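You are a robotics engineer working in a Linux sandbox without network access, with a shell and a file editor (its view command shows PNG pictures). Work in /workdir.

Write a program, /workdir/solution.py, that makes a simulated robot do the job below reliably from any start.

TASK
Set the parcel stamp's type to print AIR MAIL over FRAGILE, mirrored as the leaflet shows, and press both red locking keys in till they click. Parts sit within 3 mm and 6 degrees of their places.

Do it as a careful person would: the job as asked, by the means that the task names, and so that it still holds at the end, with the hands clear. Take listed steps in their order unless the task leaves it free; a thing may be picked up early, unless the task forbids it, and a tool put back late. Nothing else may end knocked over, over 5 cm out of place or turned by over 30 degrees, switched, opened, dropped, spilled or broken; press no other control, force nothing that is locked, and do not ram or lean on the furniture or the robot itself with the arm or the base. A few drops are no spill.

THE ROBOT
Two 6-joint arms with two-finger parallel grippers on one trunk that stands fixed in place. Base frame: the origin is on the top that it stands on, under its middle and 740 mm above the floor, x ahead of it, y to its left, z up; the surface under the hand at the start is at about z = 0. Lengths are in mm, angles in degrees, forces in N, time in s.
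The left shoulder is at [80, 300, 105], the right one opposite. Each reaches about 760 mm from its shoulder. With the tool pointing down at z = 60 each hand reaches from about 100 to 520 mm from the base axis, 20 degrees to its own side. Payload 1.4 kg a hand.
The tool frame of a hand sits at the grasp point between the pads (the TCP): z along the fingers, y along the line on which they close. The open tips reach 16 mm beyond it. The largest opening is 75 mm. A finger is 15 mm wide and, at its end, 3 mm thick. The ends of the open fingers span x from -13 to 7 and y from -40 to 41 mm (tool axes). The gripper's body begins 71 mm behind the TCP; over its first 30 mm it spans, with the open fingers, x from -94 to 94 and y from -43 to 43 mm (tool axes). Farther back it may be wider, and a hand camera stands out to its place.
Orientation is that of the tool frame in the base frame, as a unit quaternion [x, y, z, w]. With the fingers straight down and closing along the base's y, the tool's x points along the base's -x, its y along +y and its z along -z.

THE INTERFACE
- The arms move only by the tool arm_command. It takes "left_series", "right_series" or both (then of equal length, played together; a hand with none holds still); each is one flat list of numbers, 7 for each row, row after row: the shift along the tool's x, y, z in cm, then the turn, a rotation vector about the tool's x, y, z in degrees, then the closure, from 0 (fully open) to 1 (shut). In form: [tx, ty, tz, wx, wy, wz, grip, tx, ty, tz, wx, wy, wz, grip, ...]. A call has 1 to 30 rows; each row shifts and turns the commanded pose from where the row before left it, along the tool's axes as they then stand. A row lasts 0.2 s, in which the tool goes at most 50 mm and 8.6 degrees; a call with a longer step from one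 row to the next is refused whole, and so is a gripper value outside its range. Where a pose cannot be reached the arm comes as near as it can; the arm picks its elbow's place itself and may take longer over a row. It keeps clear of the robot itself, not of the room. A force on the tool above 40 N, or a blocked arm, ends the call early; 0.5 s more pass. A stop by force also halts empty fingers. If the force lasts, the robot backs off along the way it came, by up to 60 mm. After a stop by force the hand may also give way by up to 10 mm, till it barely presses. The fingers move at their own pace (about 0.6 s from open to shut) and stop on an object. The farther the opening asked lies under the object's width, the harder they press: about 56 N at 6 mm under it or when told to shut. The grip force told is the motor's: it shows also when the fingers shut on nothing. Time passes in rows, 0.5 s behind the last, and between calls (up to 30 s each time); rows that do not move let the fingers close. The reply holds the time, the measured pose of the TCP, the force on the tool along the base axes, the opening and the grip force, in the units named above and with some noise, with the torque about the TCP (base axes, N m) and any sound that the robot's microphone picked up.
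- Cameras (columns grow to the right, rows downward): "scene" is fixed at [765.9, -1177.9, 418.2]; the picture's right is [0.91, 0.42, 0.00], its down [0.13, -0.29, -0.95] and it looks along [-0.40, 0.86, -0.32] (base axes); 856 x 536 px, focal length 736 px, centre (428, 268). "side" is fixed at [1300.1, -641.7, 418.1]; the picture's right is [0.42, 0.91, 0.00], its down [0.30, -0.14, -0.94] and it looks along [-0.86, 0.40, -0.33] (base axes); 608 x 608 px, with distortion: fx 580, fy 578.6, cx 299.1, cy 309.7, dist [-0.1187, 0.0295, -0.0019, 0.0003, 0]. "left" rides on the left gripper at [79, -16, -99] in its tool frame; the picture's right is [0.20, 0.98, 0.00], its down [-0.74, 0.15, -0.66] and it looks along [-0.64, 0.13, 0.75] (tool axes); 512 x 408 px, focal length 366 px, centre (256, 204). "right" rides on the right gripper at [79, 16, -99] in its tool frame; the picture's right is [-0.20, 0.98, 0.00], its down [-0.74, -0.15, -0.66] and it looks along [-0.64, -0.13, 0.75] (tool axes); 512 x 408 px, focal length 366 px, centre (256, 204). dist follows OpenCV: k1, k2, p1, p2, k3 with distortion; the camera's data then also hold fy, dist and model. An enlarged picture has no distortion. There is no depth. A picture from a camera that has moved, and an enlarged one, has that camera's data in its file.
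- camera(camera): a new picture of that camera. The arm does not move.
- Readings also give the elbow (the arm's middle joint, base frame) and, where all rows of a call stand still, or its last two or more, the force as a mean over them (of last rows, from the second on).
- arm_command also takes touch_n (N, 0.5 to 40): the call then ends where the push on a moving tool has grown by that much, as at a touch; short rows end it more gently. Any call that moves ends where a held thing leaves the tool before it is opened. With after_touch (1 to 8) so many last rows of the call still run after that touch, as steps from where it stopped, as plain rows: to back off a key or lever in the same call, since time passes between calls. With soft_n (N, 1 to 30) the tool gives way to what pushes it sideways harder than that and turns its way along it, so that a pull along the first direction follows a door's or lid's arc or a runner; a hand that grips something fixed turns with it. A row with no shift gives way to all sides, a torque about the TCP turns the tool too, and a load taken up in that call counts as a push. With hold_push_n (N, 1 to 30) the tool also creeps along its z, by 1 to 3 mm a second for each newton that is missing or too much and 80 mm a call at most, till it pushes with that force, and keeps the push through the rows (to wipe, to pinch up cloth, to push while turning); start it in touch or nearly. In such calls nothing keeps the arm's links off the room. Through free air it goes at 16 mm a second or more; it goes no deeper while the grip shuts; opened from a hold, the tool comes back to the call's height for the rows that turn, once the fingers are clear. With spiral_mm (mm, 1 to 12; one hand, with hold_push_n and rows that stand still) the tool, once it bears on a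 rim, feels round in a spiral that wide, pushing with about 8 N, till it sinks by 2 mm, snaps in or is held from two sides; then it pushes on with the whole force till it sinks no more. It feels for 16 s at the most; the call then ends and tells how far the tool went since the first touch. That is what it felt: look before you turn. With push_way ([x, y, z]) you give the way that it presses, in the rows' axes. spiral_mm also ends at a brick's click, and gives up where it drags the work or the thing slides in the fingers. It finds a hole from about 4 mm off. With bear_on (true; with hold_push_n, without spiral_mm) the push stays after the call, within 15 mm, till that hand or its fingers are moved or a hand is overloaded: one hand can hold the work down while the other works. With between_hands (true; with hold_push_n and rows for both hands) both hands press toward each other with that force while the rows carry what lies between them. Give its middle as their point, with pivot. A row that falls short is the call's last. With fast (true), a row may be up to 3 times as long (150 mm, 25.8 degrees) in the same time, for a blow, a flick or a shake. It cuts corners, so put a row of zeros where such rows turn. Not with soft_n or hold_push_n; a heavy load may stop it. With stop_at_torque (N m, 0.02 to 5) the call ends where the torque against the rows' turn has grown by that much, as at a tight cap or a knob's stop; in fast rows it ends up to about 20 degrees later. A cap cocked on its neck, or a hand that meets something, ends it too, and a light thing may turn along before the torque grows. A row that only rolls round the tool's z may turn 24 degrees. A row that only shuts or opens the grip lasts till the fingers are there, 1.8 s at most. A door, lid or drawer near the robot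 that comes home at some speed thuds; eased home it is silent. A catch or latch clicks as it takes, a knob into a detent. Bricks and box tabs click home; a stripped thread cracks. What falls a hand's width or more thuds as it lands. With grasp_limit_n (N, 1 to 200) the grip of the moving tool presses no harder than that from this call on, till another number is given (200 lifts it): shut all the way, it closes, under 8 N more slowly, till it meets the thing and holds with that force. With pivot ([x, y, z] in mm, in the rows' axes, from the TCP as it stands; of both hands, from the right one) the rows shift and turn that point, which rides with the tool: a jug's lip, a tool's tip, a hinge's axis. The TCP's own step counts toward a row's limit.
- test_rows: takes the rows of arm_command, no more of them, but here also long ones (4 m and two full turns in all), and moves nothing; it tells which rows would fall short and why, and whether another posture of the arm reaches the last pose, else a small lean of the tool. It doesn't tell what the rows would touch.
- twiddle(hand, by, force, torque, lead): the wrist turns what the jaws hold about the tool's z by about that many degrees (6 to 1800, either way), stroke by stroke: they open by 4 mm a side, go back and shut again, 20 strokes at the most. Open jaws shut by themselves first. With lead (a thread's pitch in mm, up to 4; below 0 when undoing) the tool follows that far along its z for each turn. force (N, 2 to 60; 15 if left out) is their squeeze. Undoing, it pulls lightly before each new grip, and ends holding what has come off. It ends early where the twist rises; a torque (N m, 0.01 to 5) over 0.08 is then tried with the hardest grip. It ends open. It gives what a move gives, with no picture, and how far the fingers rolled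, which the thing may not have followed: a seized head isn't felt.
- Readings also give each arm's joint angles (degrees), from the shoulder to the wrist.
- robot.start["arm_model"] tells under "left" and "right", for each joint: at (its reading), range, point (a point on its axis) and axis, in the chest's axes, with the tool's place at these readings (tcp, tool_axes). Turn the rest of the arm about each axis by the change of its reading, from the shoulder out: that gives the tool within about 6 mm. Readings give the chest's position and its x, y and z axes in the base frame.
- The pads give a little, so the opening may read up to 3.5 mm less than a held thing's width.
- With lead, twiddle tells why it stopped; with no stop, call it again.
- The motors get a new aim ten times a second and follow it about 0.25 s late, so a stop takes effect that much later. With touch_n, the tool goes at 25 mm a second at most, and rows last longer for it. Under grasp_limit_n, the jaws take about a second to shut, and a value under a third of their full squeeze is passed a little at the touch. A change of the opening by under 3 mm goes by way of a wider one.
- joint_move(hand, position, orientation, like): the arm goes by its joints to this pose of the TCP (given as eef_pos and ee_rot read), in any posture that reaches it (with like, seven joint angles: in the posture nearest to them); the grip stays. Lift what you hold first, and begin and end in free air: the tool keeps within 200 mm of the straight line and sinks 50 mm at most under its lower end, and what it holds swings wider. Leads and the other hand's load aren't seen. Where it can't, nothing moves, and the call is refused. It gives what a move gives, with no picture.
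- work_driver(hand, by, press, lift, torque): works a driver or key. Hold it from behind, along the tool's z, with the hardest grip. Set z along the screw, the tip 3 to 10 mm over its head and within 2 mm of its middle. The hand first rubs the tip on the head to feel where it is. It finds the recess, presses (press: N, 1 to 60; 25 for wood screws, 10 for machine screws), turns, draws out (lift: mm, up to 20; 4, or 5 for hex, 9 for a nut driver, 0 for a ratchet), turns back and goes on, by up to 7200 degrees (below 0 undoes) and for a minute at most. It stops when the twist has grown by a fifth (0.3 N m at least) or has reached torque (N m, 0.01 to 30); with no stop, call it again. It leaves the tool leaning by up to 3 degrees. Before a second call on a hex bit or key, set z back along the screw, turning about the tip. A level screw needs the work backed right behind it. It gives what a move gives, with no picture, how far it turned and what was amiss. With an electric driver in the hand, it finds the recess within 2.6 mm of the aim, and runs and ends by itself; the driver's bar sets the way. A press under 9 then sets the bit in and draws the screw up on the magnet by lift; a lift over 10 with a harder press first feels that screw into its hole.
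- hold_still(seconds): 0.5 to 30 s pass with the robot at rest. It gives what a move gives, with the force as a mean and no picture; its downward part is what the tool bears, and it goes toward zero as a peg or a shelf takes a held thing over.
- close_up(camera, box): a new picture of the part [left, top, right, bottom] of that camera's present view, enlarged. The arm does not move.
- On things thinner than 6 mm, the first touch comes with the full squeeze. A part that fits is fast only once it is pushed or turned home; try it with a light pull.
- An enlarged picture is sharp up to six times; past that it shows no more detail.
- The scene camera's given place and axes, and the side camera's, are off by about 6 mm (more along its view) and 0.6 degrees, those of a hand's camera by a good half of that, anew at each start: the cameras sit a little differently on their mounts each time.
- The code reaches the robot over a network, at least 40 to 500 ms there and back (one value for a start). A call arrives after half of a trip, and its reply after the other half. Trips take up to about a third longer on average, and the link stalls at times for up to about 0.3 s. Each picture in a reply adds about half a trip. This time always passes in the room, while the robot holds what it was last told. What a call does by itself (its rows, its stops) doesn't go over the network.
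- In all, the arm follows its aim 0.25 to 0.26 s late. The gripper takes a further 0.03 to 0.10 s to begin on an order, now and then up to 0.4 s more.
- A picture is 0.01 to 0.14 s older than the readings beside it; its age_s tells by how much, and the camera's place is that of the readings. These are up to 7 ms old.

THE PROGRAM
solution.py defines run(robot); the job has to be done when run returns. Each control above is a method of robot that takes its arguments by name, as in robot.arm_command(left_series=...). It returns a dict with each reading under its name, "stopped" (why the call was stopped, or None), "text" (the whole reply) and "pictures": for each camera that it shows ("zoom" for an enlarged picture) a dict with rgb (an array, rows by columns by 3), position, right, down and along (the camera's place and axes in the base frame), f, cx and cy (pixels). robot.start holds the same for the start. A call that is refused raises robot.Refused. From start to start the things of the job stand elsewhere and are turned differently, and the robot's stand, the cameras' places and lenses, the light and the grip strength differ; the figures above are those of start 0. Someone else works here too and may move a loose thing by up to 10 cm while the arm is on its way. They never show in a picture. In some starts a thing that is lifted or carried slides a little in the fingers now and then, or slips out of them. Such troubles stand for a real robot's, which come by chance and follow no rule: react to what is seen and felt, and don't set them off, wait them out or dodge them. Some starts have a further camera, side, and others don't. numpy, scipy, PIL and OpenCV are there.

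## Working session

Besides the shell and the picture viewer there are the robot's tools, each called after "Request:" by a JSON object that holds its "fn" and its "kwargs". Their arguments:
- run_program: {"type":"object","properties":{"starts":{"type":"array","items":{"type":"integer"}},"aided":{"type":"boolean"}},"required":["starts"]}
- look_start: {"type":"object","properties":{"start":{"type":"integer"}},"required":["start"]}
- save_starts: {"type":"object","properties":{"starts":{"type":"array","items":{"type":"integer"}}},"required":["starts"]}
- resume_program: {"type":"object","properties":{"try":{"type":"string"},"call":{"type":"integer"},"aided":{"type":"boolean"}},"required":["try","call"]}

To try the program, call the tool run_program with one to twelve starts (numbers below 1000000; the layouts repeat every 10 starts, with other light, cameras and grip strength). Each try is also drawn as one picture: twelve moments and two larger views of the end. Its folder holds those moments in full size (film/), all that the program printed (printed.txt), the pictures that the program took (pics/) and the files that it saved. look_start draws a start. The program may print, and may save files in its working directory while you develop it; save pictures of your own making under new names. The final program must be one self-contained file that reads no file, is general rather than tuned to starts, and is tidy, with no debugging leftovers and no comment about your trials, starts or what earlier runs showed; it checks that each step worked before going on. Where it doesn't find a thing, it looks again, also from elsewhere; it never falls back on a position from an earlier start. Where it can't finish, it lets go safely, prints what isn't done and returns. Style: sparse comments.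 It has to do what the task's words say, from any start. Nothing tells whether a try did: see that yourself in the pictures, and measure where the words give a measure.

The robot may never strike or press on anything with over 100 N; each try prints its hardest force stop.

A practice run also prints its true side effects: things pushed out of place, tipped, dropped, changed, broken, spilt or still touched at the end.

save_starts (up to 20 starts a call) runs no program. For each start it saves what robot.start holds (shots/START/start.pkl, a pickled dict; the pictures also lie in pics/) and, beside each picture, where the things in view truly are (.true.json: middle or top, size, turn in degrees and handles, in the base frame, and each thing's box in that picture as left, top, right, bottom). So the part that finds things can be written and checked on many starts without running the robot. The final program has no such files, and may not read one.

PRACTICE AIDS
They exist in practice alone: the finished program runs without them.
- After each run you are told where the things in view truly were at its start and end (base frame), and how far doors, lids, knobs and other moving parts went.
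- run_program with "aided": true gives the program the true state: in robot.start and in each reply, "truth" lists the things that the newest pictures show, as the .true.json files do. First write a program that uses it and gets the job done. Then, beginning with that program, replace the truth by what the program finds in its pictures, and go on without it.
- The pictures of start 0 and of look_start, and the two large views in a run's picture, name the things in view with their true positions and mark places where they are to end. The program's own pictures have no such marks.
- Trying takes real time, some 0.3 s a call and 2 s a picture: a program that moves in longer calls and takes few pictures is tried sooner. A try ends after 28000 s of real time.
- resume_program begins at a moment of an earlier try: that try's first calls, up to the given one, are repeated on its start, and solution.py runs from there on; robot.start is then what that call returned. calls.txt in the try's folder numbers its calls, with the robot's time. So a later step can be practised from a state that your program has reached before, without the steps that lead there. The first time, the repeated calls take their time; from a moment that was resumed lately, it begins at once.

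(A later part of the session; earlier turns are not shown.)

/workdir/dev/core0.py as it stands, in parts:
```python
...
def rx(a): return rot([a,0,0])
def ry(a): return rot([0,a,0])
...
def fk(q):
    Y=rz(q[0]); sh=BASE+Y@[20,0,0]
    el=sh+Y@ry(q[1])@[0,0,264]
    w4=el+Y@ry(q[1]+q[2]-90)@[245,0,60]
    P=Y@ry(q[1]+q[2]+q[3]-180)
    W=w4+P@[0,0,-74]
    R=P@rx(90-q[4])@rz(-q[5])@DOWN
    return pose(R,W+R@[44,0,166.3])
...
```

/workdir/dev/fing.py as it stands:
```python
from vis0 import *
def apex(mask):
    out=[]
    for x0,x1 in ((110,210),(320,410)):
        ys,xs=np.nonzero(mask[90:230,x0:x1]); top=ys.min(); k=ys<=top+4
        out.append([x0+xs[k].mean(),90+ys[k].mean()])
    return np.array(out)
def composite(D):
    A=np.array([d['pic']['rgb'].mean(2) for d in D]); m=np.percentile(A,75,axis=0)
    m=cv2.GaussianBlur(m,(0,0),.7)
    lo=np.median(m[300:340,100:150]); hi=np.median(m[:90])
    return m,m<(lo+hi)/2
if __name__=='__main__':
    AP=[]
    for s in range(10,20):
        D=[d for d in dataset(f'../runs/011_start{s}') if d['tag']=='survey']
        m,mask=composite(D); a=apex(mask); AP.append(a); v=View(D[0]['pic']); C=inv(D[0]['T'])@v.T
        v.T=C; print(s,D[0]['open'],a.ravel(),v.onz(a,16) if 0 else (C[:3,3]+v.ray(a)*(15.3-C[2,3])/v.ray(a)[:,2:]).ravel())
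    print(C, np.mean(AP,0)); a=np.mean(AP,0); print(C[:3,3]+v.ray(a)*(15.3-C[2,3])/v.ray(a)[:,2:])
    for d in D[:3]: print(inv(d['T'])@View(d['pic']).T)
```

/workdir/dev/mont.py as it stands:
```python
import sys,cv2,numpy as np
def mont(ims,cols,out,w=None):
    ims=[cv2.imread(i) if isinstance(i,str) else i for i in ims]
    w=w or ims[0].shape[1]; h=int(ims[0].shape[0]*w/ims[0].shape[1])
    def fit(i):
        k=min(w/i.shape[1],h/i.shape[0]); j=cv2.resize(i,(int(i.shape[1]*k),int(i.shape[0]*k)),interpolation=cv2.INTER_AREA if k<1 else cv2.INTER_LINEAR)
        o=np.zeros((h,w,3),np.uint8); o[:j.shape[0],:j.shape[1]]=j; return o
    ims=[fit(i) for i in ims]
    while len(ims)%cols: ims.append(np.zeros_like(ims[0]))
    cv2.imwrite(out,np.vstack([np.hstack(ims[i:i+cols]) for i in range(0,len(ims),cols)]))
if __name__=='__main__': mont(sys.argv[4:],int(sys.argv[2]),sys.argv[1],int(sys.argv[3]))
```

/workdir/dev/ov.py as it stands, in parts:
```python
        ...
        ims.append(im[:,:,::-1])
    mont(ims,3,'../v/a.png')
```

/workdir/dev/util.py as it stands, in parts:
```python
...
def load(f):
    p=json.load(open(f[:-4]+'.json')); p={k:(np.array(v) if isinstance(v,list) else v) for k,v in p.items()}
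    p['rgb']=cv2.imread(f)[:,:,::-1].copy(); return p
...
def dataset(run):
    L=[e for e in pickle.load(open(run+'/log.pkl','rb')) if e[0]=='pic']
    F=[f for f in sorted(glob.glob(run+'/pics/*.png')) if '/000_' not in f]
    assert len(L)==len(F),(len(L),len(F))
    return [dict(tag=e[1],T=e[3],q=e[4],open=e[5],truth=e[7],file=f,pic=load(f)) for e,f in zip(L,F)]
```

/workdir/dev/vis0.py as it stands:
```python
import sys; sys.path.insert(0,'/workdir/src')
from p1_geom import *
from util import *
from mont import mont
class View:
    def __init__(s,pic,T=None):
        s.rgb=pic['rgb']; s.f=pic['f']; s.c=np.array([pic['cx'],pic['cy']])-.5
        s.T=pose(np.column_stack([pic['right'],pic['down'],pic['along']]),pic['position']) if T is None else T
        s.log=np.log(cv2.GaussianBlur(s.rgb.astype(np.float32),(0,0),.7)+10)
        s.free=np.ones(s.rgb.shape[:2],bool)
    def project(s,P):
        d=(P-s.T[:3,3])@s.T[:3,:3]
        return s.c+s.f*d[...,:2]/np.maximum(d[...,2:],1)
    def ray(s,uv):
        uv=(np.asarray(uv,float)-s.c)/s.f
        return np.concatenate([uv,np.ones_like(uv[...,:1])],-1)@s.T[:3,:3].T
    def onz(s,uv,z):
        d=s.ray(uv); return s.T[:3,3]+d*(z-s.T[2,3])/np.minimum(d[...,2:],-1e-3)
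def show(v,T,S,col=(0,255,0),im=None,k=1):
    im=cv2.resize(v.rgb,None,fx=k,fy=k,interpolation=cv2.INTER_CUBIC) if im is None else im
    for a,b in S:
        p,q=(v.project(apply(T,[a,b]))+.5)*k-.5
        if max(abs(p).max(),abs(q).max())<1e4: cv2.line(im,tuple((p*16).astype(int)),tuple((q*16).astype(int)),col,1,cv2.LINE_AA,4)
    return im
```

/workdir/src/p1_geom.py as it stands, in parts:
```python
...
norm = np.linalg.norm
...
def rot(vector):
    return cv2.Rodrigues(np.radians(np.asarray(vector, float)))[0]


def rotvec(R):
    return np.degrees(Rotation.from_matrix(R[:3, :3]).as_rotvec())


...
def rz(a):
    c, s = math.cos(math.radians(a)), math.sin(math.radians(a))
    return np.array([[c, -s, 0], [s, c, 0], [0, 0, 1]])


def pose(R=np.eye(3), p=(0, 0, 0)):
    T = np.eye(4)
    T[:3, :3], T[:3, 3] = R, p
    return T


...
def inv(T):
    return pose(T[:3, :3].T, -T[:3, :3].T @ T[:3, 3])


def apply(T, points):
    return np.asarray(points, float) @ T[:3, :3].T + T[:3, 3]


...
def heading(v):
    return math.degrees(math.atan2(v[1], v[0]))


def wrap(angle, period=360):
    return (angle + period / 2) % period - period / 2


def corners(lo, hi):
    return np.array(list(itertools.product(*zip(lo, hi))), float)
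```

```bash
cd /workdir/dev; cat > vis1.py <<'E'
from vis0 import *
from fing import composite
def chroma(v,white):
    L=v.log-white
    return L[...,0]-L[...,1],L[...,1]-L[...,2],L[...,1]
def sample(img,uv):
    sh=uv.shape[:-1]; m=uv.reshape(-1,2).astype(np.float32); n=len(m); pad=-n%1024
    m=np.vstack([m,np.zeros((pad,2),np.float32)]).reshape(-1,1024,2)
    o=cv2.remap(img,m,None,cv2.INTER_LINEAR,borderMode=cv2.BORDER_CONSTANT)
    return o.reshape(-1,*img.shape[2:])[:n].reshape(*sh,*img.shape[2:])
def edge_maps(v,blur):
    gx=cv2.Sobel(v.log,cv2.CV_32F,1,0)/8; gy=cv2.Sobel(v.log,cv2.CV_32F,0,1)/8
    xx,xy,yy=[cv2.GaussianBlur((a*b).sum(2),(0,0),1) for a,b in ((gx,gx),(gx,gy),(gy,gy))]
    out=[]
    for k in range(12):
        c,s=math.cos(k*math.pi/6),math.sin(k*math.pi/6)
        d=c*(xx-yy)+s*2*xy
        e=np.maximum(d/(xx+yy+.03**2),0)**2*v.free
        out.append(cv2.GaussianBlur(cv2.dilate(e.astype(np.float32),np.ones((int(blur)|1,)*2)),(0,0),blur/2))
    return np.array(out)
def dots(S,step):
    P,D,I=[],[],[]
    for i,(a,b) in enumerate(S):
        l=norm(b-a); n=max(1,round(l/step)); P.append(a+np.outer((np.arange(n)+.5)/n,b-a)); D.append(np.tile((b-a)/l,(n,1))); I+=[i]*n
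    return np.vstack(P),np.vstack(D),np.array(I)
def edge_score(v,E,P,D):
    a=v.project(P); t=v.project(P+D)-a
    k=np.round(np.arctan2(t[...,0],-t[...,1])/(math.pi/12)).astype(int)%12
    H,W=v.free.shape; x=np.clip(a[...,0].round().astype(int),0,W-1); y=np.clip(a[...,1].round().astype(int),0,H-1)
    seen=v.free[y,x]&(x>0)&(y>0)&(x<W-1)&(y<H-1)
    return E[k,y,x]*seen,seen
def find_edges(v,P,D,reach,length=3):
    a=v.project(P); t=v.project(P+D)-a; t/=norm(t,axis=1,keepdims=True)+1e-9; n=t[:,::-1]*[1,-1]
    o=np.arange(-math.ceil(reach)-1,math.ceil(reach)+1.01,.5); al=np.linspace(-length,length,5)
    uv=a[:,None,None]+o[None,:,None,None]*n[:,None,None]+al[None,None,:,None]*t[:,None,None]
    prof=sample(v.log,uv).mean(2); seen=sample(v.free.astype(np.float32),uv).min(2)>.99
    g=norm(prof[:,2:]-prof[:,:-2],axis=2)*(seen[:,2:]&seen[:,:-2]); o=o[1:-1]
    l,c,r=g[:,:-2],g[:,1:-1],g[:,2:]; o=o[1:-1]
    peak=(c>=l)&(c>r)&(l>0)&(r>0)
    merit=peak*c/(c+.1)*np.exp(-.5*(o/(.7*reach))**2); j=merit.argmax(1); i=np.arange(len(j))
    l,c,r=l[i,j],c[i,j],r[i,j]; d=o[j]+.25*(r-l)/np.maximum(2*c-l-r,1e-6)
    good=seen[:,len(o)//2+2]
    return a+d[:,None]*n,n,good*peak[i,j]*c**2/(c**2+.04**2),good
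def fit(v,T,S,reaches,step=5,sig=(30,10),prior=None):
    P,D,I=dots(S,step); T=T.copy(); prior=T.copy() if prior is None else prior
    for reach in reaches:
        uv,n,w,good=find_edges(v,apply(T,P),D@T[:3,:3].T,reach)
        for _ in range(3):
            X=apply(T,P); a=v.project(X); r=((uv-a)*n).sum(1)
            G=np.stack([((v.project(X+e)-a)*n).sum(1) for e in np.eye(3)*.01],1)*100
            J=np.hstack([G,np.radians(np.cross(X-T[:3,3],G))]); W=w/(1+(r/(.3*reach+.2))**2)**2
            Q=np.diag(1/np.repeat(sig,3)**2.); e=np.r_[prior[:3,3]-T[:3,3],rotvec(prior[:3,:3]@T[:3,:3].T)]
            H=J.T@(J*W[:,None])+Q; x=np.linalg.solve(H,J.T@(W*r)+Q@e)
            T=pose(rot(x[3:])@T[:3,:3],T[:3,3]+x[:3])
    r=((uv-v.project(apply(T,P)))*n).sum(1)
    return T,dict(q=(w*(abs(r)<1)).sum()/max(good.sum(),1),n=good.sum(),sd=np.sqrt(np.diag(np.linalg.inv(H))),r=r,w=w,I=I,G=G,P=P)
def stamp_segs(L=85.3,W=40,a=72.6,b=64.4,y0=9.6,y1=30.4):
    S=[]
    for s in (-1,1):
        S+=[[(-L,s*W,0),(L,s*W,0)],[(s*L,-W,0),(s*L,W,0)],[(s*a,y0+2,0),(s*a,y1-2,0)],[(s*b,-y0-2,0),(s*b,-y1+2,0)]]
    for h,s in ((a,1),(b,-1)):
        for y in (y0,y1): S.append([(-h,s*y,0),(h,s*y,0)])
    return np.array(S,float)
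def search_stamp(v,white):
    a,b,l=chroma(v,white); wood=((a>.2)&(a<.9)&(b>0)&v.free).astype(np.uint8)
    wood=cv2.morphologyEx(wood,cv2.MORPH_OPEN,np.ones((5,5)))
    n,lab,st,ce=cv2.connectedComponentsWithStats(wood)
    if n<2: return None
    k=1+st[1:,4].argmax()
    if st[k,4]<4000: return None
    ys,xs=np.nonzero(lab==k); uv=np.c_[xs,ys][::7]; X=v.onz(uv,76)
    gx=cv2.Sobel(v.log[...,1],cv2.CV_32F,1,0)[ys,xs][::7]; gy=cv2.Sobel(v.log[...,1],cv2.CV_32F,0,1)[ys,xs][::7]
    g=np.hypot(gx,gy)+1e-6; t=v.onz(uv+np.c_[-gy,gx]/g[:,None],76)-X
    yaw=np.degrees(np.angle((np.minimum(g,.5)**2*np.exp(4j*np.arctan2(t[:,1],t[:,0]))).sum()))/4
    c=np.median(X,0); E=edge_maps(v,5); S=stamp_segs(); P,D,I=dots(S,10); cands=[]
    for q in range(4):
        R=rz(yaw+90*q); G=c+np.array(list(itertools.product(np.arange(-70,71,4),np.arange(-44,45,3),[0])))@R.T
        for k in (.9,.95,1,1.05,1.1):
            O=v.T[:3,3]+(G-v.T[:3,3])*k
            e,seen=edge_score(v,E,O[:,None]+P@R.T,D@R.T); sc=(e-.3*seen).sum(1); i=sc.argmax(); cands.append((sc[i],pose(R,O[i])))
    cands.sort(key=lambda c:-c[0]); out=[]
    for sc,T in cands[:5]:
        T,inf=fit(v,T,S,(8,6,4,3,2,2))
        for U in (T,T@pose(rz(180))):
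            U,inf=fit(v,U,S,(3,2)); out.append((inf['q']*inf['n'],U,inf))
    return max(out,key=lambda o:o[0])[1:]
def prep(s,tags=('survey','calib')):
    D=dataset(f'../runs/011_start{s}'); m,mask=composite([d for d in D if d['tag']=='survey'])
    free=cv2.erode((~mask).astype(np.uint8),np.ones((7,7)))>0; V=[]
    for d in D:
        if d['tag'] in tags: v=View(d['pic']); v.free=free; v.d=d; V.append(v)
    white=np.median(np.vstack([v.log[:120:4,::4].reshape(-1,3) for v in V if v.d['tag']=='survey']),0)
    return V,white
if __name__=='__main__':
    import time; R={}
    for s in range(10,20):
        V,white=prep(s); t=time.time(); R[s]=[]
        for i,v in enumerate(V):
            r=search_stamp(v,white)
            if r and r[1]['q']>.55 and r[1]['n']>90: R[s].append((i,r[0],r[1]['q'],r[1]['n'],r[1]['sd']))
        print(s,np.exp(white)-10,round(time.time()-t),len(R[s]))
        if s in (11,14):
            for i,T,q,n,sd in R[s]: print(i,T[:3,3],rotvec(T),round(q,2),n,sd)
    pickle.dump(R,open('/tmp/stampfits.pkl','wb'))
E
python3 vis1.py
```

```text
10 [ 94.34 101.04 101.06] 25 17
11 [144.82 146.9  142.26] 21 16
2 [ 377.63 -257.96   68.28] [ -3.02   2.13 -45.14] 0.82 205 [0.38 0.18 0.75 0.25 0.49 0.2 ]
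10 [ 374.95 -252.66   70.94] [  3.71   3.64 135.52] 0.86 153 [2.93 1.44 3.46 1.08 0.63 0.51]
12 [ 381.41 -259.16   67.71] [ -3.6    1.56 -45.11] 0.86 218 [0.64 0.21 0.56 0.19 0.3  0.14]
13 [ 368.08 -255.7    67.98] [ -1.7    3.7  -44.26] 0.67 195 [0.71 0.68 0.66 0.26 0.34 0.46]
14 [ 380.69 -258.     69.26] [ -2.31   1.27 -44.61] 0.82 187 [0.34 0.27 0.4  0.29 0.37 0.11]
15 [ 379.6  -247.11   73.88] [  0.78  -6.79 135.02] 0.69 185 [0.15 0.14 0.84 1.08 0.5  0.15]
16 [ 382.83 -262.81   71.28] [ -3.2    1.56 -44.71] 0.92 192 [1.19 0.22 1.17 0.22 0.53 0.25]
17 [ 381.85 -260.57   67.43] [ -2.83   2.29 -44.68] 0.93 210 [0.31 0.27 0.4  0.24 0.28 0.26]
18 [ 380.65 -257.18   67.16] [ -2.81   2.02 -44.6 ] 0.88 208 [0.8  0.22 0.91 0.26 0.44 0.16]
19 [ 366.29 -235.5    72.26] [  1.93   2.1  135.45] 0.75 181 [0.19 0.18 0.51 0.76 0.79 0.13]
20 [ 374.93 -259.63   70.03] [  4.57   2.48 135.88] 0.65 213 [0.54 0.69 0.62 0.33 0.21 0.37]
21 [ 378.78 -260.86   70.41] [ -2.96   0.39 -45.16] 0.79 201 [0.51 0.36 0.65 0.34 0.48 0.12]
22 [ 377.11 -249.82   72.21] [ -1.83   3.18 -44.38] 0.93 188 [0.24 0.44 0.43 0.24 0.36 0.32]
23 [ 369.26 -246.81   73.  ] [  4.17   3.54 135.78] 0.88 162 [1.39 2.16 3.22 0.82 0.91 0.35]
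24 [ 377.77 -245.52   72.59] [  5.25   5.69 135.41] 0.78 149 [1.41 1.15 1.17 0.98 0.71 0.15]
25 [ 378.17 -255.91   65.22] [ -2.34   2.36 -44.64] 0.92 195 [0.71 0.28 0.81 0.23 0.46 0.33]
12 [140.94 141.41 139.73] 18 17
13 [109.53 111.95 111.81] 24 17
14 [124.48 125.46 121.64] 29 16
2 [ 386.7  -250.06   66.47] [  0.65  -0.64 -47.92] 0.83 208 [0.41 0.25 0.83 0.31 0.61 0.29]
10 [ 373.52 -244.06   68.75] [ -0.74  -1.01 -47.09] 0.87 131 [3.5  1.74 4.07 1.19 0.94 0.54]
12 [ 391.93 -253.92   74.  ] [  0.22  -1.58 -48.48] 0.92 212 [0.7  0.2  0.57 0.18 0.31 0.16]
13 [ 381.32 -263.42   64.63] [  1.36   1.49 132.52] 0.68 192 [1.87 1.13 1.44 0.26 0.6  0.75]
14 [ 392.16 -254.79   76.26] [  0.63  -1.62 -47.58] 0.79 179 [0.42 0.28 0.42 0.25 0.36 0.13]
15 [ 392.1  -257.81   72.5 ] [ -1.06   1.61 131.8 ] 0.77 182 [0.14 0.15 0.55 0.89 0.62 0.12]
16 [ 395.75 -259.07   69.74] [  2.18  -2.2  -46.92] 0.93 196 [1.26 0.29 1.23 0.29 0.61 0.29]
17 [ 383.49 -263.06   72.54] [ -1.04  -0.66 -48.26] 0.96 203 [0.27 0.23 0.32 0.25 0.26 0.25]
18 [ 391.16 -253.3    63.56] [  3.02   0.07 -46.37] 0.9 193 [1.02 0.21 1.17 0.37 0.57 0.18]
19 [ 380.84 -244.81   67.66] [  2.24   8.15 131.63] 0.79 166 [0.14 0.21 0.37 0.52 0.79 0.12]
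20 [ 380.58 -259.12   65.01] [ -2.17   1.02 -47.71] 0.94 210 [0.41 0.64 0.52 0.25 0.16 0.29]
21 [ 391.28 -253.06   78.53] [  0.25   2.85 132.1 ] 0.82 213 [0.66 0.36 0.97 0.41 0.7  0.14]
22 [ 380.46 -249.63   70.23] [ -2.69   1.34 -47.42] 0.97 187 [0.24 0.48 0.49 0.23 0.36 0.29]
23 [ 378.8  -253.72   70.86] [ -2.54   0.82 -47.65] 0.95 145 [0.32 0.36 0.54 0.25 0.4  0.28]
24 [ 398.81 -258.43   64.95] [  0.42  -1.66 132.21] 0.9 164 [0.33 0.23 0.61 0.34 0.8  0.12]
25 [ 383.45 -255.4    71.28] [ -1.11   0.31 -47.9 ] 0.93 178 [0.7  0.27 0.74 0.22 0.48 0.34]
15 [128.94 133.38 135.56] 23 17
16 [148.23 157.03 160.73] 25 16
17 [103.71 111.26 108.43] 18 16
18 [115.41 120.06 116.71] 20 13
19 [120.5  121.8  118.72] 18 7
```

```bash
cd /workdir/dev; python3 - <<'E'
from vis1 import *
R=pickle.load(open('/tmp/stampfits.pkl','rb'))
ims=[]
for s,ids in ((11,(2,14,17,20,15)),(14,(17,22,20)),(19,None)):
    V,white=prep(s)
    for i,T,q,n,sd in R[s]:
        if ids is not None and i not in ids: continue
        v=V[i]
        if abs(wrap(heading(T[:3,0])+45))>90: T=T@pose(rz(180))
        k=3; xs=np.arange(-105,105,1/k); ys=np.arange(60,-60,-1/k); X,Y=np.meshgrid(xs,ys)
        uv=v.project(apply(T,np.stack([X,Y,0*X],-1)))
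        im=sample(v.rgb,uv); im=np.clip(im*(200/np.exp(white)),0,255).astype(np.uint8)
        for a,b in stamp_segs():
            for t in np.linspace(0,1,6):
                p=a+(b-a)*t; cv2.circle(im,(int(round((p[0]+105)*k)),int(round((60-p[1])*k))),1,(0,255,0),-1)
        c=apply(inv(T),v.T[:3,3]); cv2.putText(im,f'{s} {i} cam {c.round()}',(5,15),0,.5,(255,255,0))
        ims.append(im[:,:,::-1])
mont(ims[:12],3,'../v/a.png')
E
```

```text
(no output)
```

View /workdir/v/a.png

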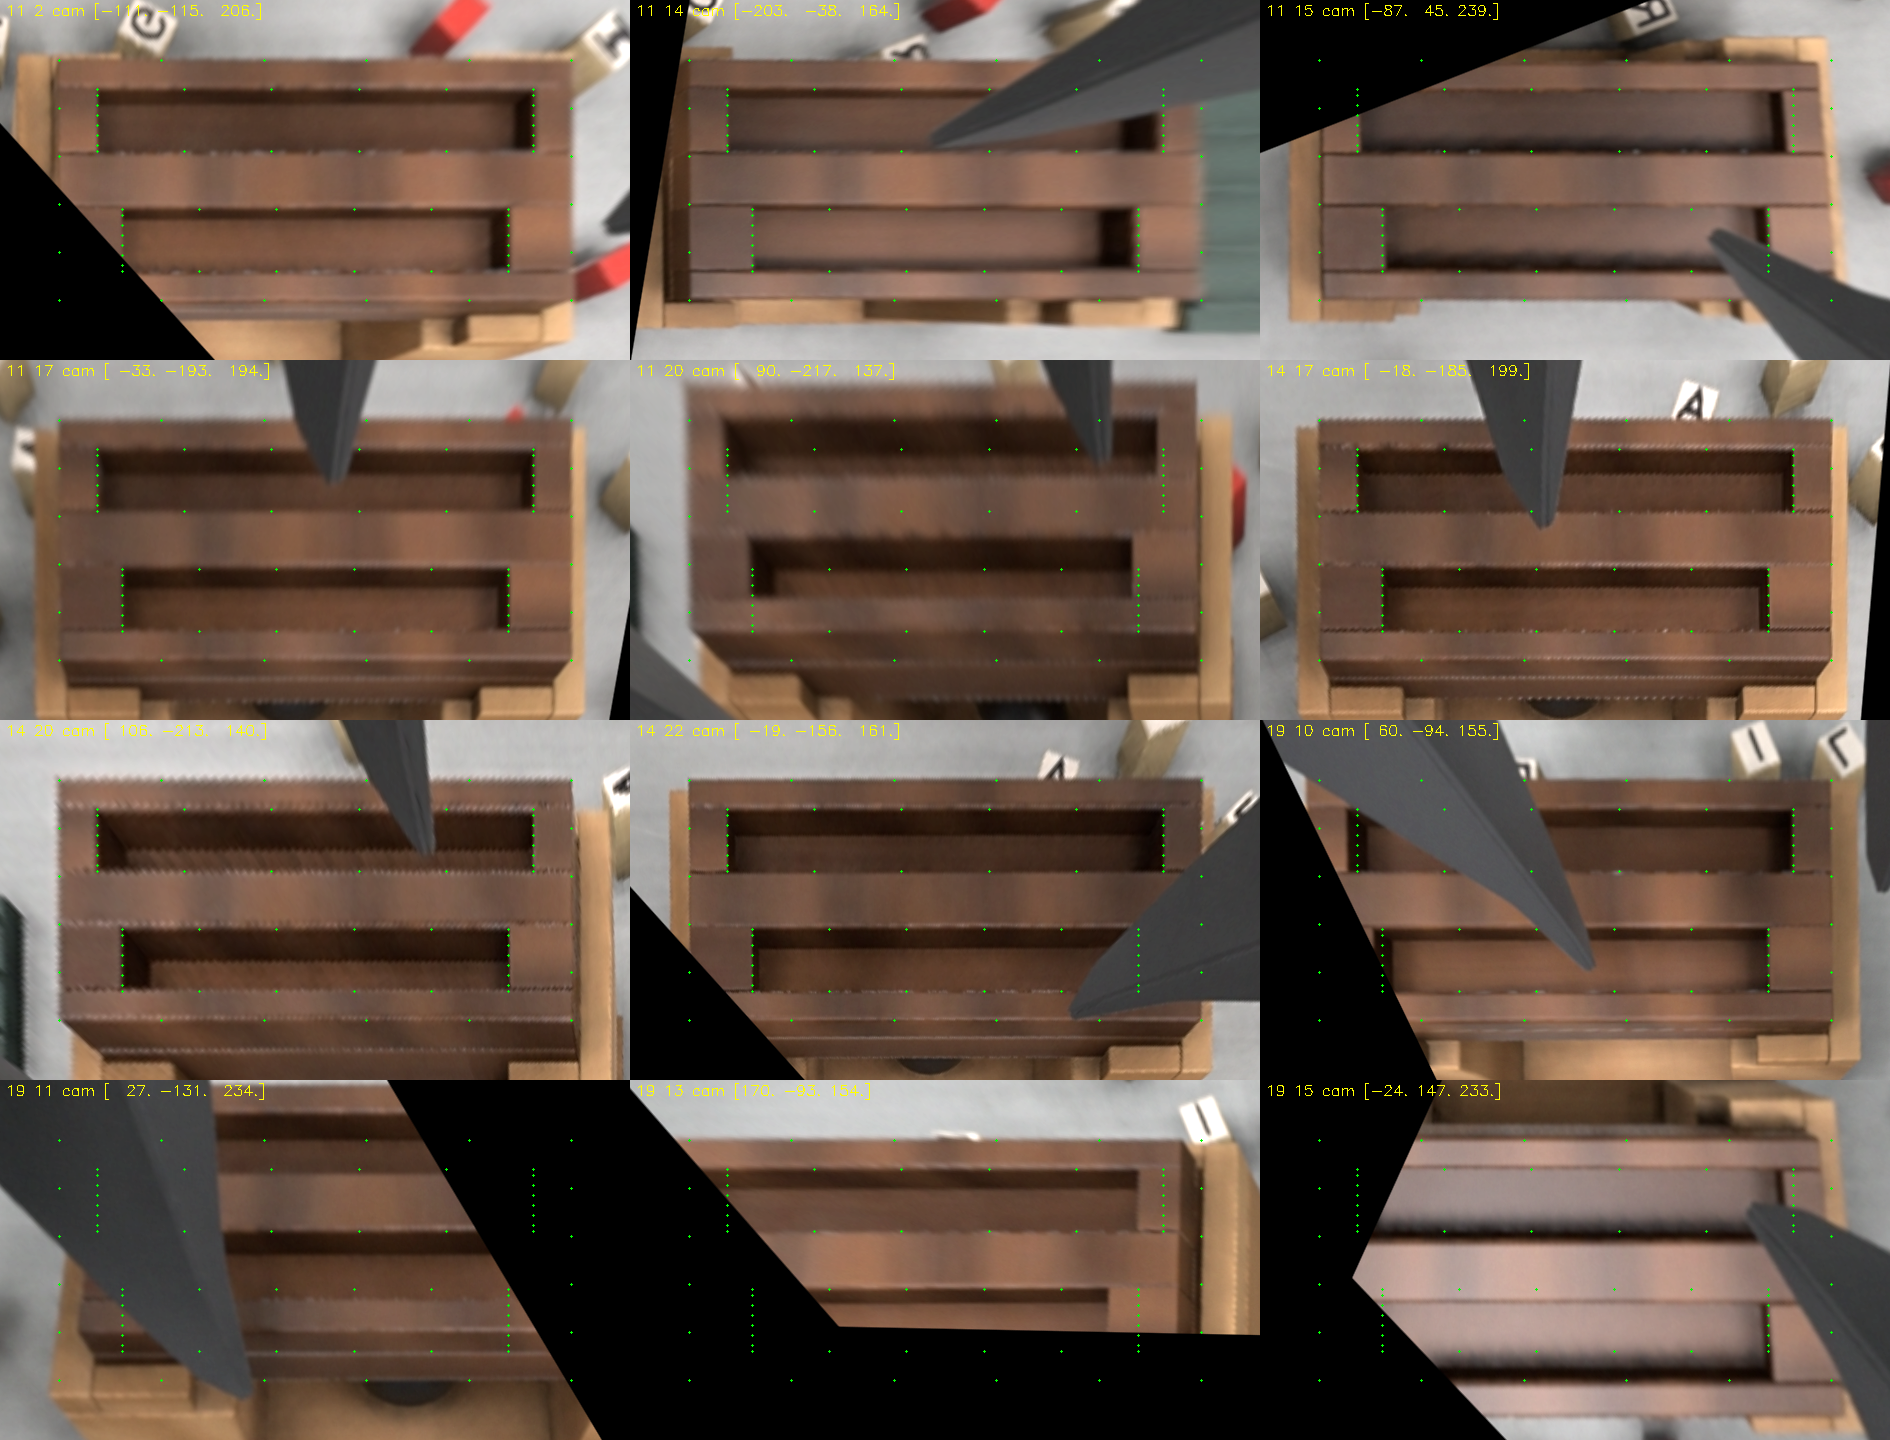

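```bash
cd /workdir/dev; cat > vis2.py <<'E'
from vis1 import *
def stamp_model(eye,L=85.3,W=40,a=72.6,b=64.4,y0=9.6,y1=30.4,d=8):
    """rows: a, b, dark side"""
    S=[]; O=(0,0,0)
    for s in (-1,1):
        S+=[[(-L,s*W,0),(L,s*W,0),O],[(s*L,-W,0),(s*L,W,0),O]]
    for h,s in ((a,1),(b,-1)):
        m=s*(y0+y1)/2; w=(y1-y0)/2
        for k in (-1,1):
            for p,q,n in (((-h,m+k*w,0),(h,m+k*w,0),(0,-k,0)),((k*h,m-w+1,0),(k*h,m+w-1,0),(-k,0,0))):
                p,q,n=np.array([p,q,n],float); slope=(eye-p)@n/eye[2]
                S.append([p,q,n])
                if slope>.25:
                    u=(q-p)/norm(q-p)*3
                    S.append([p+u-[0,0,d],q-u-[0,0,d],-n])
    return np.array(S,float)
def dots(S,step):
    n=np.maximum(1,np.round(norm(S[:,1]-S[:,0],axis=1)/step)).astype(int); I=np.repeat(np.arange(len(S)),n)
    t=np.concatenate([(np.arange(k)+.5)/k for k in n]); D=(S[:,1]-S[:,0])[I]
    return S[I,0]+t[:,None]*D,D/norm(D,axis=1,keepdims=True),S[I,2],I
def find_edges(v,P,D,K,reach,length=3):
    a=v.project(P); t=v.project(P+D)-a; t/=norm(t,axis=1,keepdims=True)+1e-9; n=t[:,::-1]*[1,-1]
    sign=np.sign(((v.project(P+K)-a)*n).sum(1))
    o=np.arange(-math.ceil(reach)-1,math.ceil(reach)+1.01,.5); al=np.linspace(-length,length,5)
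    uv=a[:,None,None]+o[None,:,None,None]*n[:,None,None]+al[None,None,:,None]*t[:,None,None]
    prof=sample(v.log,uv).mean(2); seen=sample(v.free.astype(np.float32),uv).min(2)>.99
    dp=prof[:,2:]-prof[:,:-2]
    g=norm(dp,axis=2)*(seen[:,2:]&seen[:,:-2]); o=o[2:-2]
    l,c,r=g[:,:-2],g[:,1:-1],g[:,2:]
    peak=(c>=l)&(c>r)&(l>0)&(r>0)&(dp[:,1:-1].sum(2)*sign[:,None]<=0)
    merit=peak*c/(c+.1)*np.exp(-.5*(o/(.7*reach))**2); j=merit.argmax(1); i=np.arange(len(j))
    l,c,r=l[i,j],c[i,j],r[i,j]; d=o[j]+peak[i,j]*.25*(r-l)/np.maximum(2*c-l-r,1e-6)
    good=seen[:,len(o)//2+2]
    return a+d[:,None]*n,n,good*peak[i,j]*c**2/(c**2+.04**2),good
def fit(v,T,model,reaches,step=5,sig=(30,10),prior=None):
    T=T.copy(); prior=T.copy() if prior is None else prior
    S=model(apply(inv(T),v.T[:3,3])); P,D,K,I=dots(S,step)
    for reach in reaches:
        uv,n,w,good=find_edges(v,apply(T,P),D@T[:3,:3].T,K@T[:3,:3].T,reach)
        for _ in range(3):
            X=apply(T,P); a=v.project(X); r=((uv-a)*n).sum(1)
            G=np.stack([((v.project(X+e)-a)*n).sum(1) for e in np.eye(3)*.01],1)*100
            J=np.hstack([G,np.radians(np.cross(X-T[:3,3],G))]); W=w/(1+(r/(.3*reach+.2))**2)**2
            Q=np.diag(1/np.repeat(sig,3)**2.); e=np.r_[prior[:3,3]-T[:3,3],rotvec(prior[:3,:3]@T[:3,:3].T)]
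            H=J.T@(J*W[:,None])+Q; x=np.linalg.solve(H,J.T@(W*r)+Q@e)
            T=pose(rot(x[3:])@T[:3,:3],T[:3,3]+x[:3])
    r=((uv-v.project(apply(T,P)))*n).sum(1); hit=w*(abs(r)<1)
    cross=abs(D[:,1])>.5
    return T,dict(q=hit.sum()/max(good.sum(),1),n=good.sum(),qx=hit[cross].sum()/max(good[cross].sum(),1),nx=good[cross].sum(),H=H,sd=np.sqrt(np.diag(np.linalg.inv(H))),r=r,w=w,I=I,G=G,P=P,S=S,uv=uv,nn=n)
def edge_maps(v,blur):
    gx=cv2.Sobel(v.log,cv2.CV_32F,1,0).sum(2)/14; gy=cv2.Sobel(v.log,cv2.CV_32F,0,1).sum(2)/14
    gx,gy=cv2.GaussianBlur(gx,(0,0),.7),cv2.GaussianBlur(gy,(0,0),.7); g=np.sqrt(gx**2+gy**2+.025**2)
    out=[]
    for k in range(24):
        e=np.maximum((math.cos(k*math.pi/12)*gx+math.sin(k*math.pi/12)*gy)/g,0)**8*v.free
        out.append(cv2.GaussianBlur(cv2.dilate(e.astype(np.float32),np.ones((int(blur)|1,)*2)),(0,0),blur/2))
    return np.array(out)
def edge_score(v,E,P,D,K):
    a=v.project(P); t=v.project(P+D)-a; n=t[...,::-1]*[1,-1]; sign=np.sign(((v.project(P+K)-a)*n).sum(-1))
    k=np.round(np.arctan2(n[...,1],n[...,0])/(math.pi/12)).astype(int)%24
    H,W=v.free.shape; x=np.clip(a[...,0].round().astype(int),0,W-1); y=np.clip(a[...,1].round().astype(int),0,H-1)
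    seen=v.free[y,x]&(x>0)&(y>0)&(x<W-1)&(y<H-1)
    return np.maximum(E[k,y,x]*(sign<=0),E[(k+12)%24,y,x]*(sign>=0))*seen,seen
def search_stamp(v,white):
    a,b,l=chroma(v,white); wood=((a>.2)&(a<.9)&(b>0)&v.free).astype(np.uint8)
    wood=cv2.morphologyEx(wood,cv2.MORPH_OPEN,np.ones((5,5)))
    n,lab,st,ce=cv2.connectedComponentsWithStats(wood)
    if n<2: return None
    k=1+st[1:,4].argmax()
    if st[k,4]<4000: return None
    ys,xs=np.nonzero(lab==k); uv=np.c_[xs,ys][::7]; X=v.onz(uv,76)
    gx=cv2.Sobel(v.log[...,1],cv2.CV_32F,1,0)[ys,xs][::7]; gy=cv2.Sobel(v.log[...,1],cv2.CV_32F,0,1)[ys,xs][::7]
    g=np.hypot(gx,gy)+1e-6; t=v.onz(uv+np.c_[-gy,gx]/g[:,None],76)-X
    yaw=np.degrees(np.angle((np.minimum(g,.5)**2*np.exp(4j*np.arctan2(t[:,1],t[:,0]))).sum()))/4
    c=np.median(X,0); E=edge_maps(v,5); cands=[]
    for q in range(4):
        R=rz(yaw+90*q); G=c+np.array(list(itertools.product(np.arange(-70,71,4),np.arange(-44,45,3),[0])))@R.T
        P,D,K,I=dots(stamp_model(R.T@(v.T[:3,3]-c)),12)
        for k in (.92,.96,1,1.04,1.08):
            O=v.T[:3,3]+(G-v.T[:3,3])*k
            e,seen=edge_score(v,E,O[:,None]+P@R.T,D@R.T,K@R.T); sc=(e-.3*seen).sum(1); i=sc.argmax(); cands.append((sc[i],pose(R,O[i])))
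    cands.sort(key=lambda c:-c[0]); out=[]
    for sc,T in cands[:5]:
        T,inf=fit(v,T,stamp_model,(8,6,4,3,2,2),step=4)
        for U in (T,T@pose(rz(180))):
            U,inf=fit(v,U,stamp_model,(3,2),step=4); out.append(((inf['q']-.3)*inf['n']+2*(inf['qx']-.3)*inf['nx'],U,inf))
    return max(out,key=lambda o:o[0])[1:]
def job(s):
    V,white=prep(s); R=[]
    for i,v in enumerate(V):
        if i<12 and i not in (2,3,9,10): continue
        r=search_stamp(v,white)
        if r and r[1]['q']>.55 and r[1]['n']>90: R.append((i,*r,v.T,v.d['T'],v.d['q']))
    return R
if __name__=='__main__':
    from multiprocessing import Pool
    cv2.setNumThreads(0)
    R=dict(zip(range(10,20),Pool(2).map(job,range(10,20))))
    pickle.dump(R,open('/tmp/stampfits.pkl','wb'))
    for s in R: print(s,' '.join(f"{i}:{heading(T[:3,0]):.0f}/{f['q']:.2f}/{f['qx']:.2f}" for i,T,f,*_ in R[s]))
E
export OMP_NUM_THREADS=1; time python3 vis2.py
```

```text
10 2:-46/0.90/0.85 3:135/0.78/0.82 10:-46/0.94/0.87 12:-46/0.92/0.92 13:131/0.57/0.57 14:-45/0.83/0.93 15:-45/0.74/0.99 16:-46/0.93/0.96 17:-45/0.97/0.99 18:-46/0.93/0.98 19:-45/0.76/0.91 20:136/0.65/0.70 21:-45/0.88/0.97 22:-46/0.97/0.96 23:-45/0.97/0.85 24:-46/0.91/0.99 25:-45/0.94/0.68
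11 2:-45/0.86/0.87 3:-43/0.67/0.82 10:-44/0.91/0.73 12:-45/0.88/0.80 14:-45/0.77/0.81 15:-45/0.62/0.83 16:-45/0.92/0.96 17:-45/0.90/0.88 18:-45/0.89/0.84 19:-44/0.74/0.67 21:136/0.71/0.63 22:-44/0.93/0.97 23:-44/0.88/0.60 24:-44/0.78/0.80 25:-45/0.91/0.87
12 2:-47/0.93/0.95 10:-47/0.97/0.95 12:-47/0.94/0.97 14:-47/0.81/0.95 15:-47/0.71/0.97 16:-47/0.97/0.99 17:-47/0.97/0.94 18:-47/0.93/0.97 19:135/0.64/0.74 20:-51/0.62/0.64 21:-46/0.86/0.99 22:-47/0.98/0.96 23:-47/0.98/0.95 24:-47/0.94/0.90 25:-47/0.97/0.95
13 2:-47/0.72/0.88 10:-48/0.81/0.95 12:-47/0.73/0.78 13:-48/0.92/0.88 14:133/0.63/0.46 15:133/0.56/0.62 16:-47/0.79/0.97 17:-48/0.82/0.93 18:-47/0.65/0.95 19:-47/0.79/0.93 20:-47/0.89/0.81 21:-47/0.67/0.60 22:-48/0.86/0.88 23:-49/0.77/0.81 24:-48/0.70/0.92 25:-48/0.83/0.98
14 2:-49/0.89/0.86 10:-48/0.96/0.94 12:-48/0.93/0.91 13:130/0.58/0.73 14:-48/0.85/0.95 15:-48/0.74/0.99 16:-48/0.95/0.99 17:-48/0.96/0.89 18:-48/0.95/0.99 19:132/0.67/0.72 20:-47/0.92/0.77 21:-48/0.80/0.90 22:-47/0.97/0.95 23:-48/0.97/0.99 24:-48/0.92/0.95 25:-48/0.94/0.90
15 2:-45/0.87/0.89 3:136/0.73/0.80 10:-44/0.92/0.91 12:-45/0.88/0.79 13:136/0.62/0.70 14:-45/0.77/0.89 15:-44/0.62/0.87 16:-44/0.94/0.99 17:-45/0.95/0.92 18:-45/0.90/0.98 19:-44/0.80/0.97 20:136/0.60/0.71 21:-44/0.80/0.95 22:-44/0.95/0.90 23:136/0.89/0.65 24:-44/0.81/0.99 25:-45/0.94/0.73
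16 2:-46/0.94/0.98 3:-43/0.57/0.81 10:-45/0.96/0.97 12:-46/0.93/0.97 13:135/0.58/0.79 14:-45/0.83/0.96 15:-46/0.67/0.99 16:-45/0.97/0.99 17:-46/0.98/0.97 18:-46/0.94/0.98 19:-45/0.79/0.98 20:135/0.62/0.73 21:-46/0.78/0.70 22:-45/0.98/0.99 23:135/0.91/0.66 24:-46/0.90/0.99 25:-46/0.96/0.95
17 2:-46/0.88/0.99 10:-46/0.94/0.94 12:-46/0.96/1.00 13:-45/0.98/0.93 14:-46/0.80/1.00 15:-46/0.67/0.43 16:-46/0.87/0.96 17:-46/0.89/0.97 18:-45/0.76/0.99 19:-46/0.66/0.93 20:-45/0.97/0.93 21:-46/0.84/1.00 22:-46/0.96/0.99 23:-46/0.91/0.99 24:-46/0.85/0.98 25:-46/0.92/0.96
18 9:-91/0.95/0.99 10:-91/0.85/0.95 12:-90/0.96/0.96 13:-90/0.87/0.84 14:-91/0.80/0.83 15:-91/0.69/0.87 16:-90/0.90/0.98 17:-91/0.75/0.95 18:-90/0.86/0.51 19:90/0.64/0.51 20:-91/0.70/0.84 21:-91/0.85/0.99 24:-90/0.74/0.98 25:-90/0.97/0.98
19 10:-89/0.78/0.90 13:91/0.90/0.71 14:-89/0.91/0.99 16:-89/0.89/0.88 17:-89/0.75/0.91 18:93/0.80/0.61 23:-89/0.95/0.94 25:-89/0.97/0.98
real	4m15.040s
user	5m19.935s
sys	0m5.888s
```

```bash
cd /workdir/dev; cat > armfit.py <<'E'
from vis0 import *
import core0
R=pickle.load(open('/tmp/stampfits.pkl','rb'))
def chain(q):
    Y=rz(q[0]); sh=core0.BASE+Y@[20,0,0]
    el=sh+Y@ry(q[1])@[0,0,264]
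    w4=el+Y@ry(q[1]+q[2]-90)@[245,0,60]
    P=Y@ry(q[1]+q[2]+q[3]-180); W=w4+P@[0,0,-74]
    Rt=P@rx(90-q[4])@rz(-q[5])@core0.DOWN; J6=W+P@rx(90-q[4])@[-44*0,0,0]
    T=pose(Rt,W+Rt@[44,0,166.3])
    return T,[core0.BASE,sh,el,w4,W,W],[np.array([0,0,1.]),Y[:,1],Y[:,1],Y[:,1],-P[:,0],Rt[:,2]]
def torque(q):
    T,p,ax=chain(q); ms=[(1.4,(p[1]+p[2])/2,1),(1.0,(p[2]+p[3])/2,2),(.45,(p[3]+p[4])/2,3),(.4,p[4]+T[:3,2]*20,4),(.7,apply(T,[-35,0,-80]),5)]
    return np.array([sum(m*9.81e-3*np.cross(c-p[j],[0,0,-1])@ax[j] for m,c,k in ms if k>=j) for j in range(6)])
def good(s):
    h=np.median([heading(r[1][:3,0]) for r in R[s]])
    return [r for r in R[s] if abs(wrap(heading(r[1][:3,0])-h))<8 and r[2]['q']>.65 and r[2]['qx']>.75 and r[2]['sd'][:3].max()<2]
def solve(G,use,verbose=False):
    tq=[torque(g[5]) for g in G]
    def res(x,raw=False):
        S=pose(rz(x[2]),[x[0],x[1],76]); out=[]
        for (i,T,f,Cw,Tr,q),t in zip(G,tq):
            dq=x[9:15]+x[15:21]*t+x[21:27]*np.tanh(t/.05)
            Tt=pose(rot(x[27:30]),x[30:33])@core0.fk(q+dq)@inv(core0.fk(q))@Tr
            C=Tt@inv(Tr)@Cw@pose(rot(x[3:6]),x[6:9]); P=Cw@inv(C)@S
            e=np.r_[P[:3,3]-T[:3,3],rotvec(P[:3,:3]@T[:3,:3].T)]
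            cov=np.linalg.inv(f['H'])*.5**2+np.diag([.5,.5,.5,.15,.15,.15])**2
            out.append(e if raw else np.linalg.solve(np.linalg.cholesky(cov),e))
        if raw: return np.array(out)
        sig=np.r_[[.35]*3,[2.5]*3,[2 if 'o' in use else 1e-3]*6,np.array([1e-3,.3,.5,1,2,2])*(1 if 'c' in use else 1e-3),[.5 if 'b' in use else 1e-3]*6,np.array([1,1,1e-3,1e-3,1e-3,5])*(1 if 'B' in use else 1e-3)]
        return np.r_[np.concatenate(out),x[3:]/sig]
    x=np.zeros(33); x[:2]=G[0][1][:2,3]; x[2]=heading(G[0][1][:3,0])
    r=least_squares(res,x,loss='soft_l1',f_scale=2,max_nfev=15); e=res(r.x,True)
    return r.x,e,r.cost
if __name__=='__main__':
  for s in (10,11,12,14,15,16,17):
    G=good(s)
    for use in ('','o','oc','ocb'):
        x,e,c=solve(G,use); print(s,len(G),use,round(c),np.sqrt((e**2).mean(0)))
        if use=='oc': print('    ',x[:3],x[3:9],x[9:15],x[15:21])
E
OMP_NUM_THREADS=1 python3 armfit.py
```

```text
10 13  158 [1.19 0.9  1.97 0.7  0.42 0.28]
10 13 o 81 [1.08 0.62 1.2  0.41 0.38 0.26]
10 13 oc 73 [1.   0.63 1.17 0.39 0.4  0.27]
     [ 386.88 -252.96  -45.8 ] [ 0.12 -0.01  0.02 -0.48 -0.87 -1.4 ] [-0.    0.09 -0.46  0.09  1.02  0.2 ] [ 0.    0.03  0.08  0.66 -0.3   0.29]
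10 13 ocb 72 [1.   0.56 1.14 0.39 0.4  0.27]
11 9  291 [1.76 2.32 2.14 1.42 1.47 0.4 ]
11 9 o 42 [0.89 0.38 1.34 0.24 0.47 0.21]
11 9 oc 99 [1.25 1.71 1.45 0.56 0.58 0.17]
     [ 381.14 -257.19  -45.15] [-0.68  0.36 -0.11  0.11  0.15 -1.17] [-1.2  -4.37  0.61 -1.67 -1.04 -0.37] [0.   0.34 0.3  0.36 2.97 0.03]
11 9 ocb 54 [1.2  0.7  1.22 0.39 0.45 0.18]
12 13  724 [1.82 3.53 4.41 2.28 2.18 0.85]
12 13 o 70 [1.09 0.69 1.27 0.25 0.37 0.14]
12 13 oc 130 [1.03 1.05 1.83 0.39 0.44 0.16]
     [ 383.21 -253.19  -44.06] [-0.67 -0.01  0.19 -2.13  2.72 -1.79] [ 0.61 -5.75  3.73 -5.14  0.2  -2.29] [-0.    0.33  0.25  0.05  1.87  0.7 ]
12 13 ocb 77 [1.06 0.57 1.29 0.27 0.36 0.14]
14 14  451 [2.68 1.31 2.54 1.13 1.23 0.39]
14 14 o 99 [1.05 1.17 1.33 0.44 0.33 0.17]
14 14 oc 90 [0.88 1.35 1.27 0.41 0.32 0.18]
     [ 384.4  -248.63  -44.37] [ 0.1  -0.07  0.02 -4.08  7.11 -3.37] [-0.   -0.68  1.21 -0.54 -1.84 -3.66] [-0.    0.01 -0.03  0.7  -0.49 -0.07]
14 14 ocb 85 [0.82 1.4  1.26 0.41 0.31 0.17]
15 11  251 [2.08 1.48 2.55 0.87 1.21 0.41]
15 11 o 64 [1.06 0.39 1.39 0.38 0.5  0.24]
15 11 oc 58 [0.93 0.5  1.35 0.39 0.51 0.24]
     [ 382.61 -245.41  -44.72] [ 0.02  0.12  0.    2.25  0.79 -4.24] [ 0.    0.43 -0.81  1.19 -1.39  0.39] [ 0.   -0.02  0.1   0.56 -0.27 -0.27]
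15 11 ocb 55 [0.94 0.35 1.35 0.39 0.51 0.23]
16 12  262 [1.66 1.19 1.88 1.08 0.99 0.3 ]
16 12 o 67 [0.87 0.78 1.18 0.35 0.29 0.15]
16 12 oc 60 [0.73 0.84 1.15 0.36 0.28 0.16]
     [ 392.33 -247.04  -45.01] [ 0.08  0.06 -0.07  1.78 -2.15 -3.54] [ 0.   -0.32  0.14 -1.51 -1.42 -0.29] [-0.    0.01  0.02  0.68 -0.06 -0.28]
16 12 ocb 54 [0.78 0.54 1.16 0.35 0.28 0.15]
17 15  287 [2.05 1.5  1.48 0.92 0.9  0.25]
17 15 o 97 [1.34 0.73 1.18 0.46 0.4  0.24]
17 15 oc 81 [0.85 0.81 1.15 0.42 0.37 0.23]
     [ 308.75 -248.59  -44.9 ] [-0.23  0.07  0.05 -0.57  0.62  4.49] [-0.   -1.24  2.18 -0.22 -1.   -0.73] [-0.    0.04 -0.08  0.95 -0.46  1.26]
17 15 ocb 78 [0.86 0.69 1.14 0.42 0.37 0.22]
```

```bash
cd /workdir/dev; cat > fing2.py <<'E'
from fing import *
def hand_parts(o):
    out=[]
    for s in (-1,1):
        f=lambda P:np.array([(x,s*(o/2+y),z) for x,y,z in P],float)
        out.append(f([(7,0,16),(7,3,16),(-4,0,16),(-4,3,16),(7,0,-15),(7,10,-15),(-33,0,-15),(-33,4,-15)]))
        out.append(f([(7,0,-15),(7,10,-15),(-33,0,-15),(7,0,-60),(7,25,-45),(7,28,-60),(-52,0,-35),(-52,12,-35),(-94,0,-51),(-94,25,-60)]))
    out.append(corners((-94,-43,-84),(7,43,-60)))
    return out
def tipcal(C,a,o):
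    def res(t):
        v.T=C.copy(); v.T[:3,3]+=t
        return (v.project(np.array([[5.2,-o/2-2,15.3],[5.2,o/2+2,15.3]]))-a).ravel()
    r=least_squares(res,np.zeros(3)); res(r.x); return r
ims=[]
for s in (11,14,16,0,0,0):
    if s:
        D=[d for d in dataset(f'../runs/011_start{s}') if d['tag']=='survey']
        m,mask=composite(D); a=apex(mask); v=View(D[0]['pic']); C=inv(D[0]['T'])@v.T; o=75
        r=tipcal(C,a,75); print(r.x,r.fun); v.rgb=cv2.cvtColor(np.clip(m*1.5,0,255).astype(np.uint8),cv2.COLOR_GRAY2RGB)
    else:
        k=len(ims)-3; f=['009','011','033'][k]; o=[75,45,19.2][k]; v=View(load(f'../runs/007_start0/pics/{f}_right.png'))
        if k==0:
            a=apex(v.rgb.mean(2)<90); r=tipcal(C,a,75); print(r.x,r.fun); C0=v.T
        v.T=C0
    im=v.rgb.copy()
    for P in hand_parts(o): cv2.polylines(im,[cv2.convexHull(v.project(P).round().astype(np.int32))],True,(0,255,0))
    ims.append(im[:,:,::-1])
mont(ims,3,'../v/a.png')
E
python3 fing2.py
```

```text
[-3.13  1.26  0.38] [-0.01 -0.05  0.01  0.04]
[-1.75 -5.02 -4.58] [-0.12 -0.69  0.11  0.64]
[3.45 2.59 0.52] [ 0.13  0.74 -0.12 -0.68]
[-0.25  0.19 -1.04] [ 0.15  0.84 -0.14 -0.77]
```

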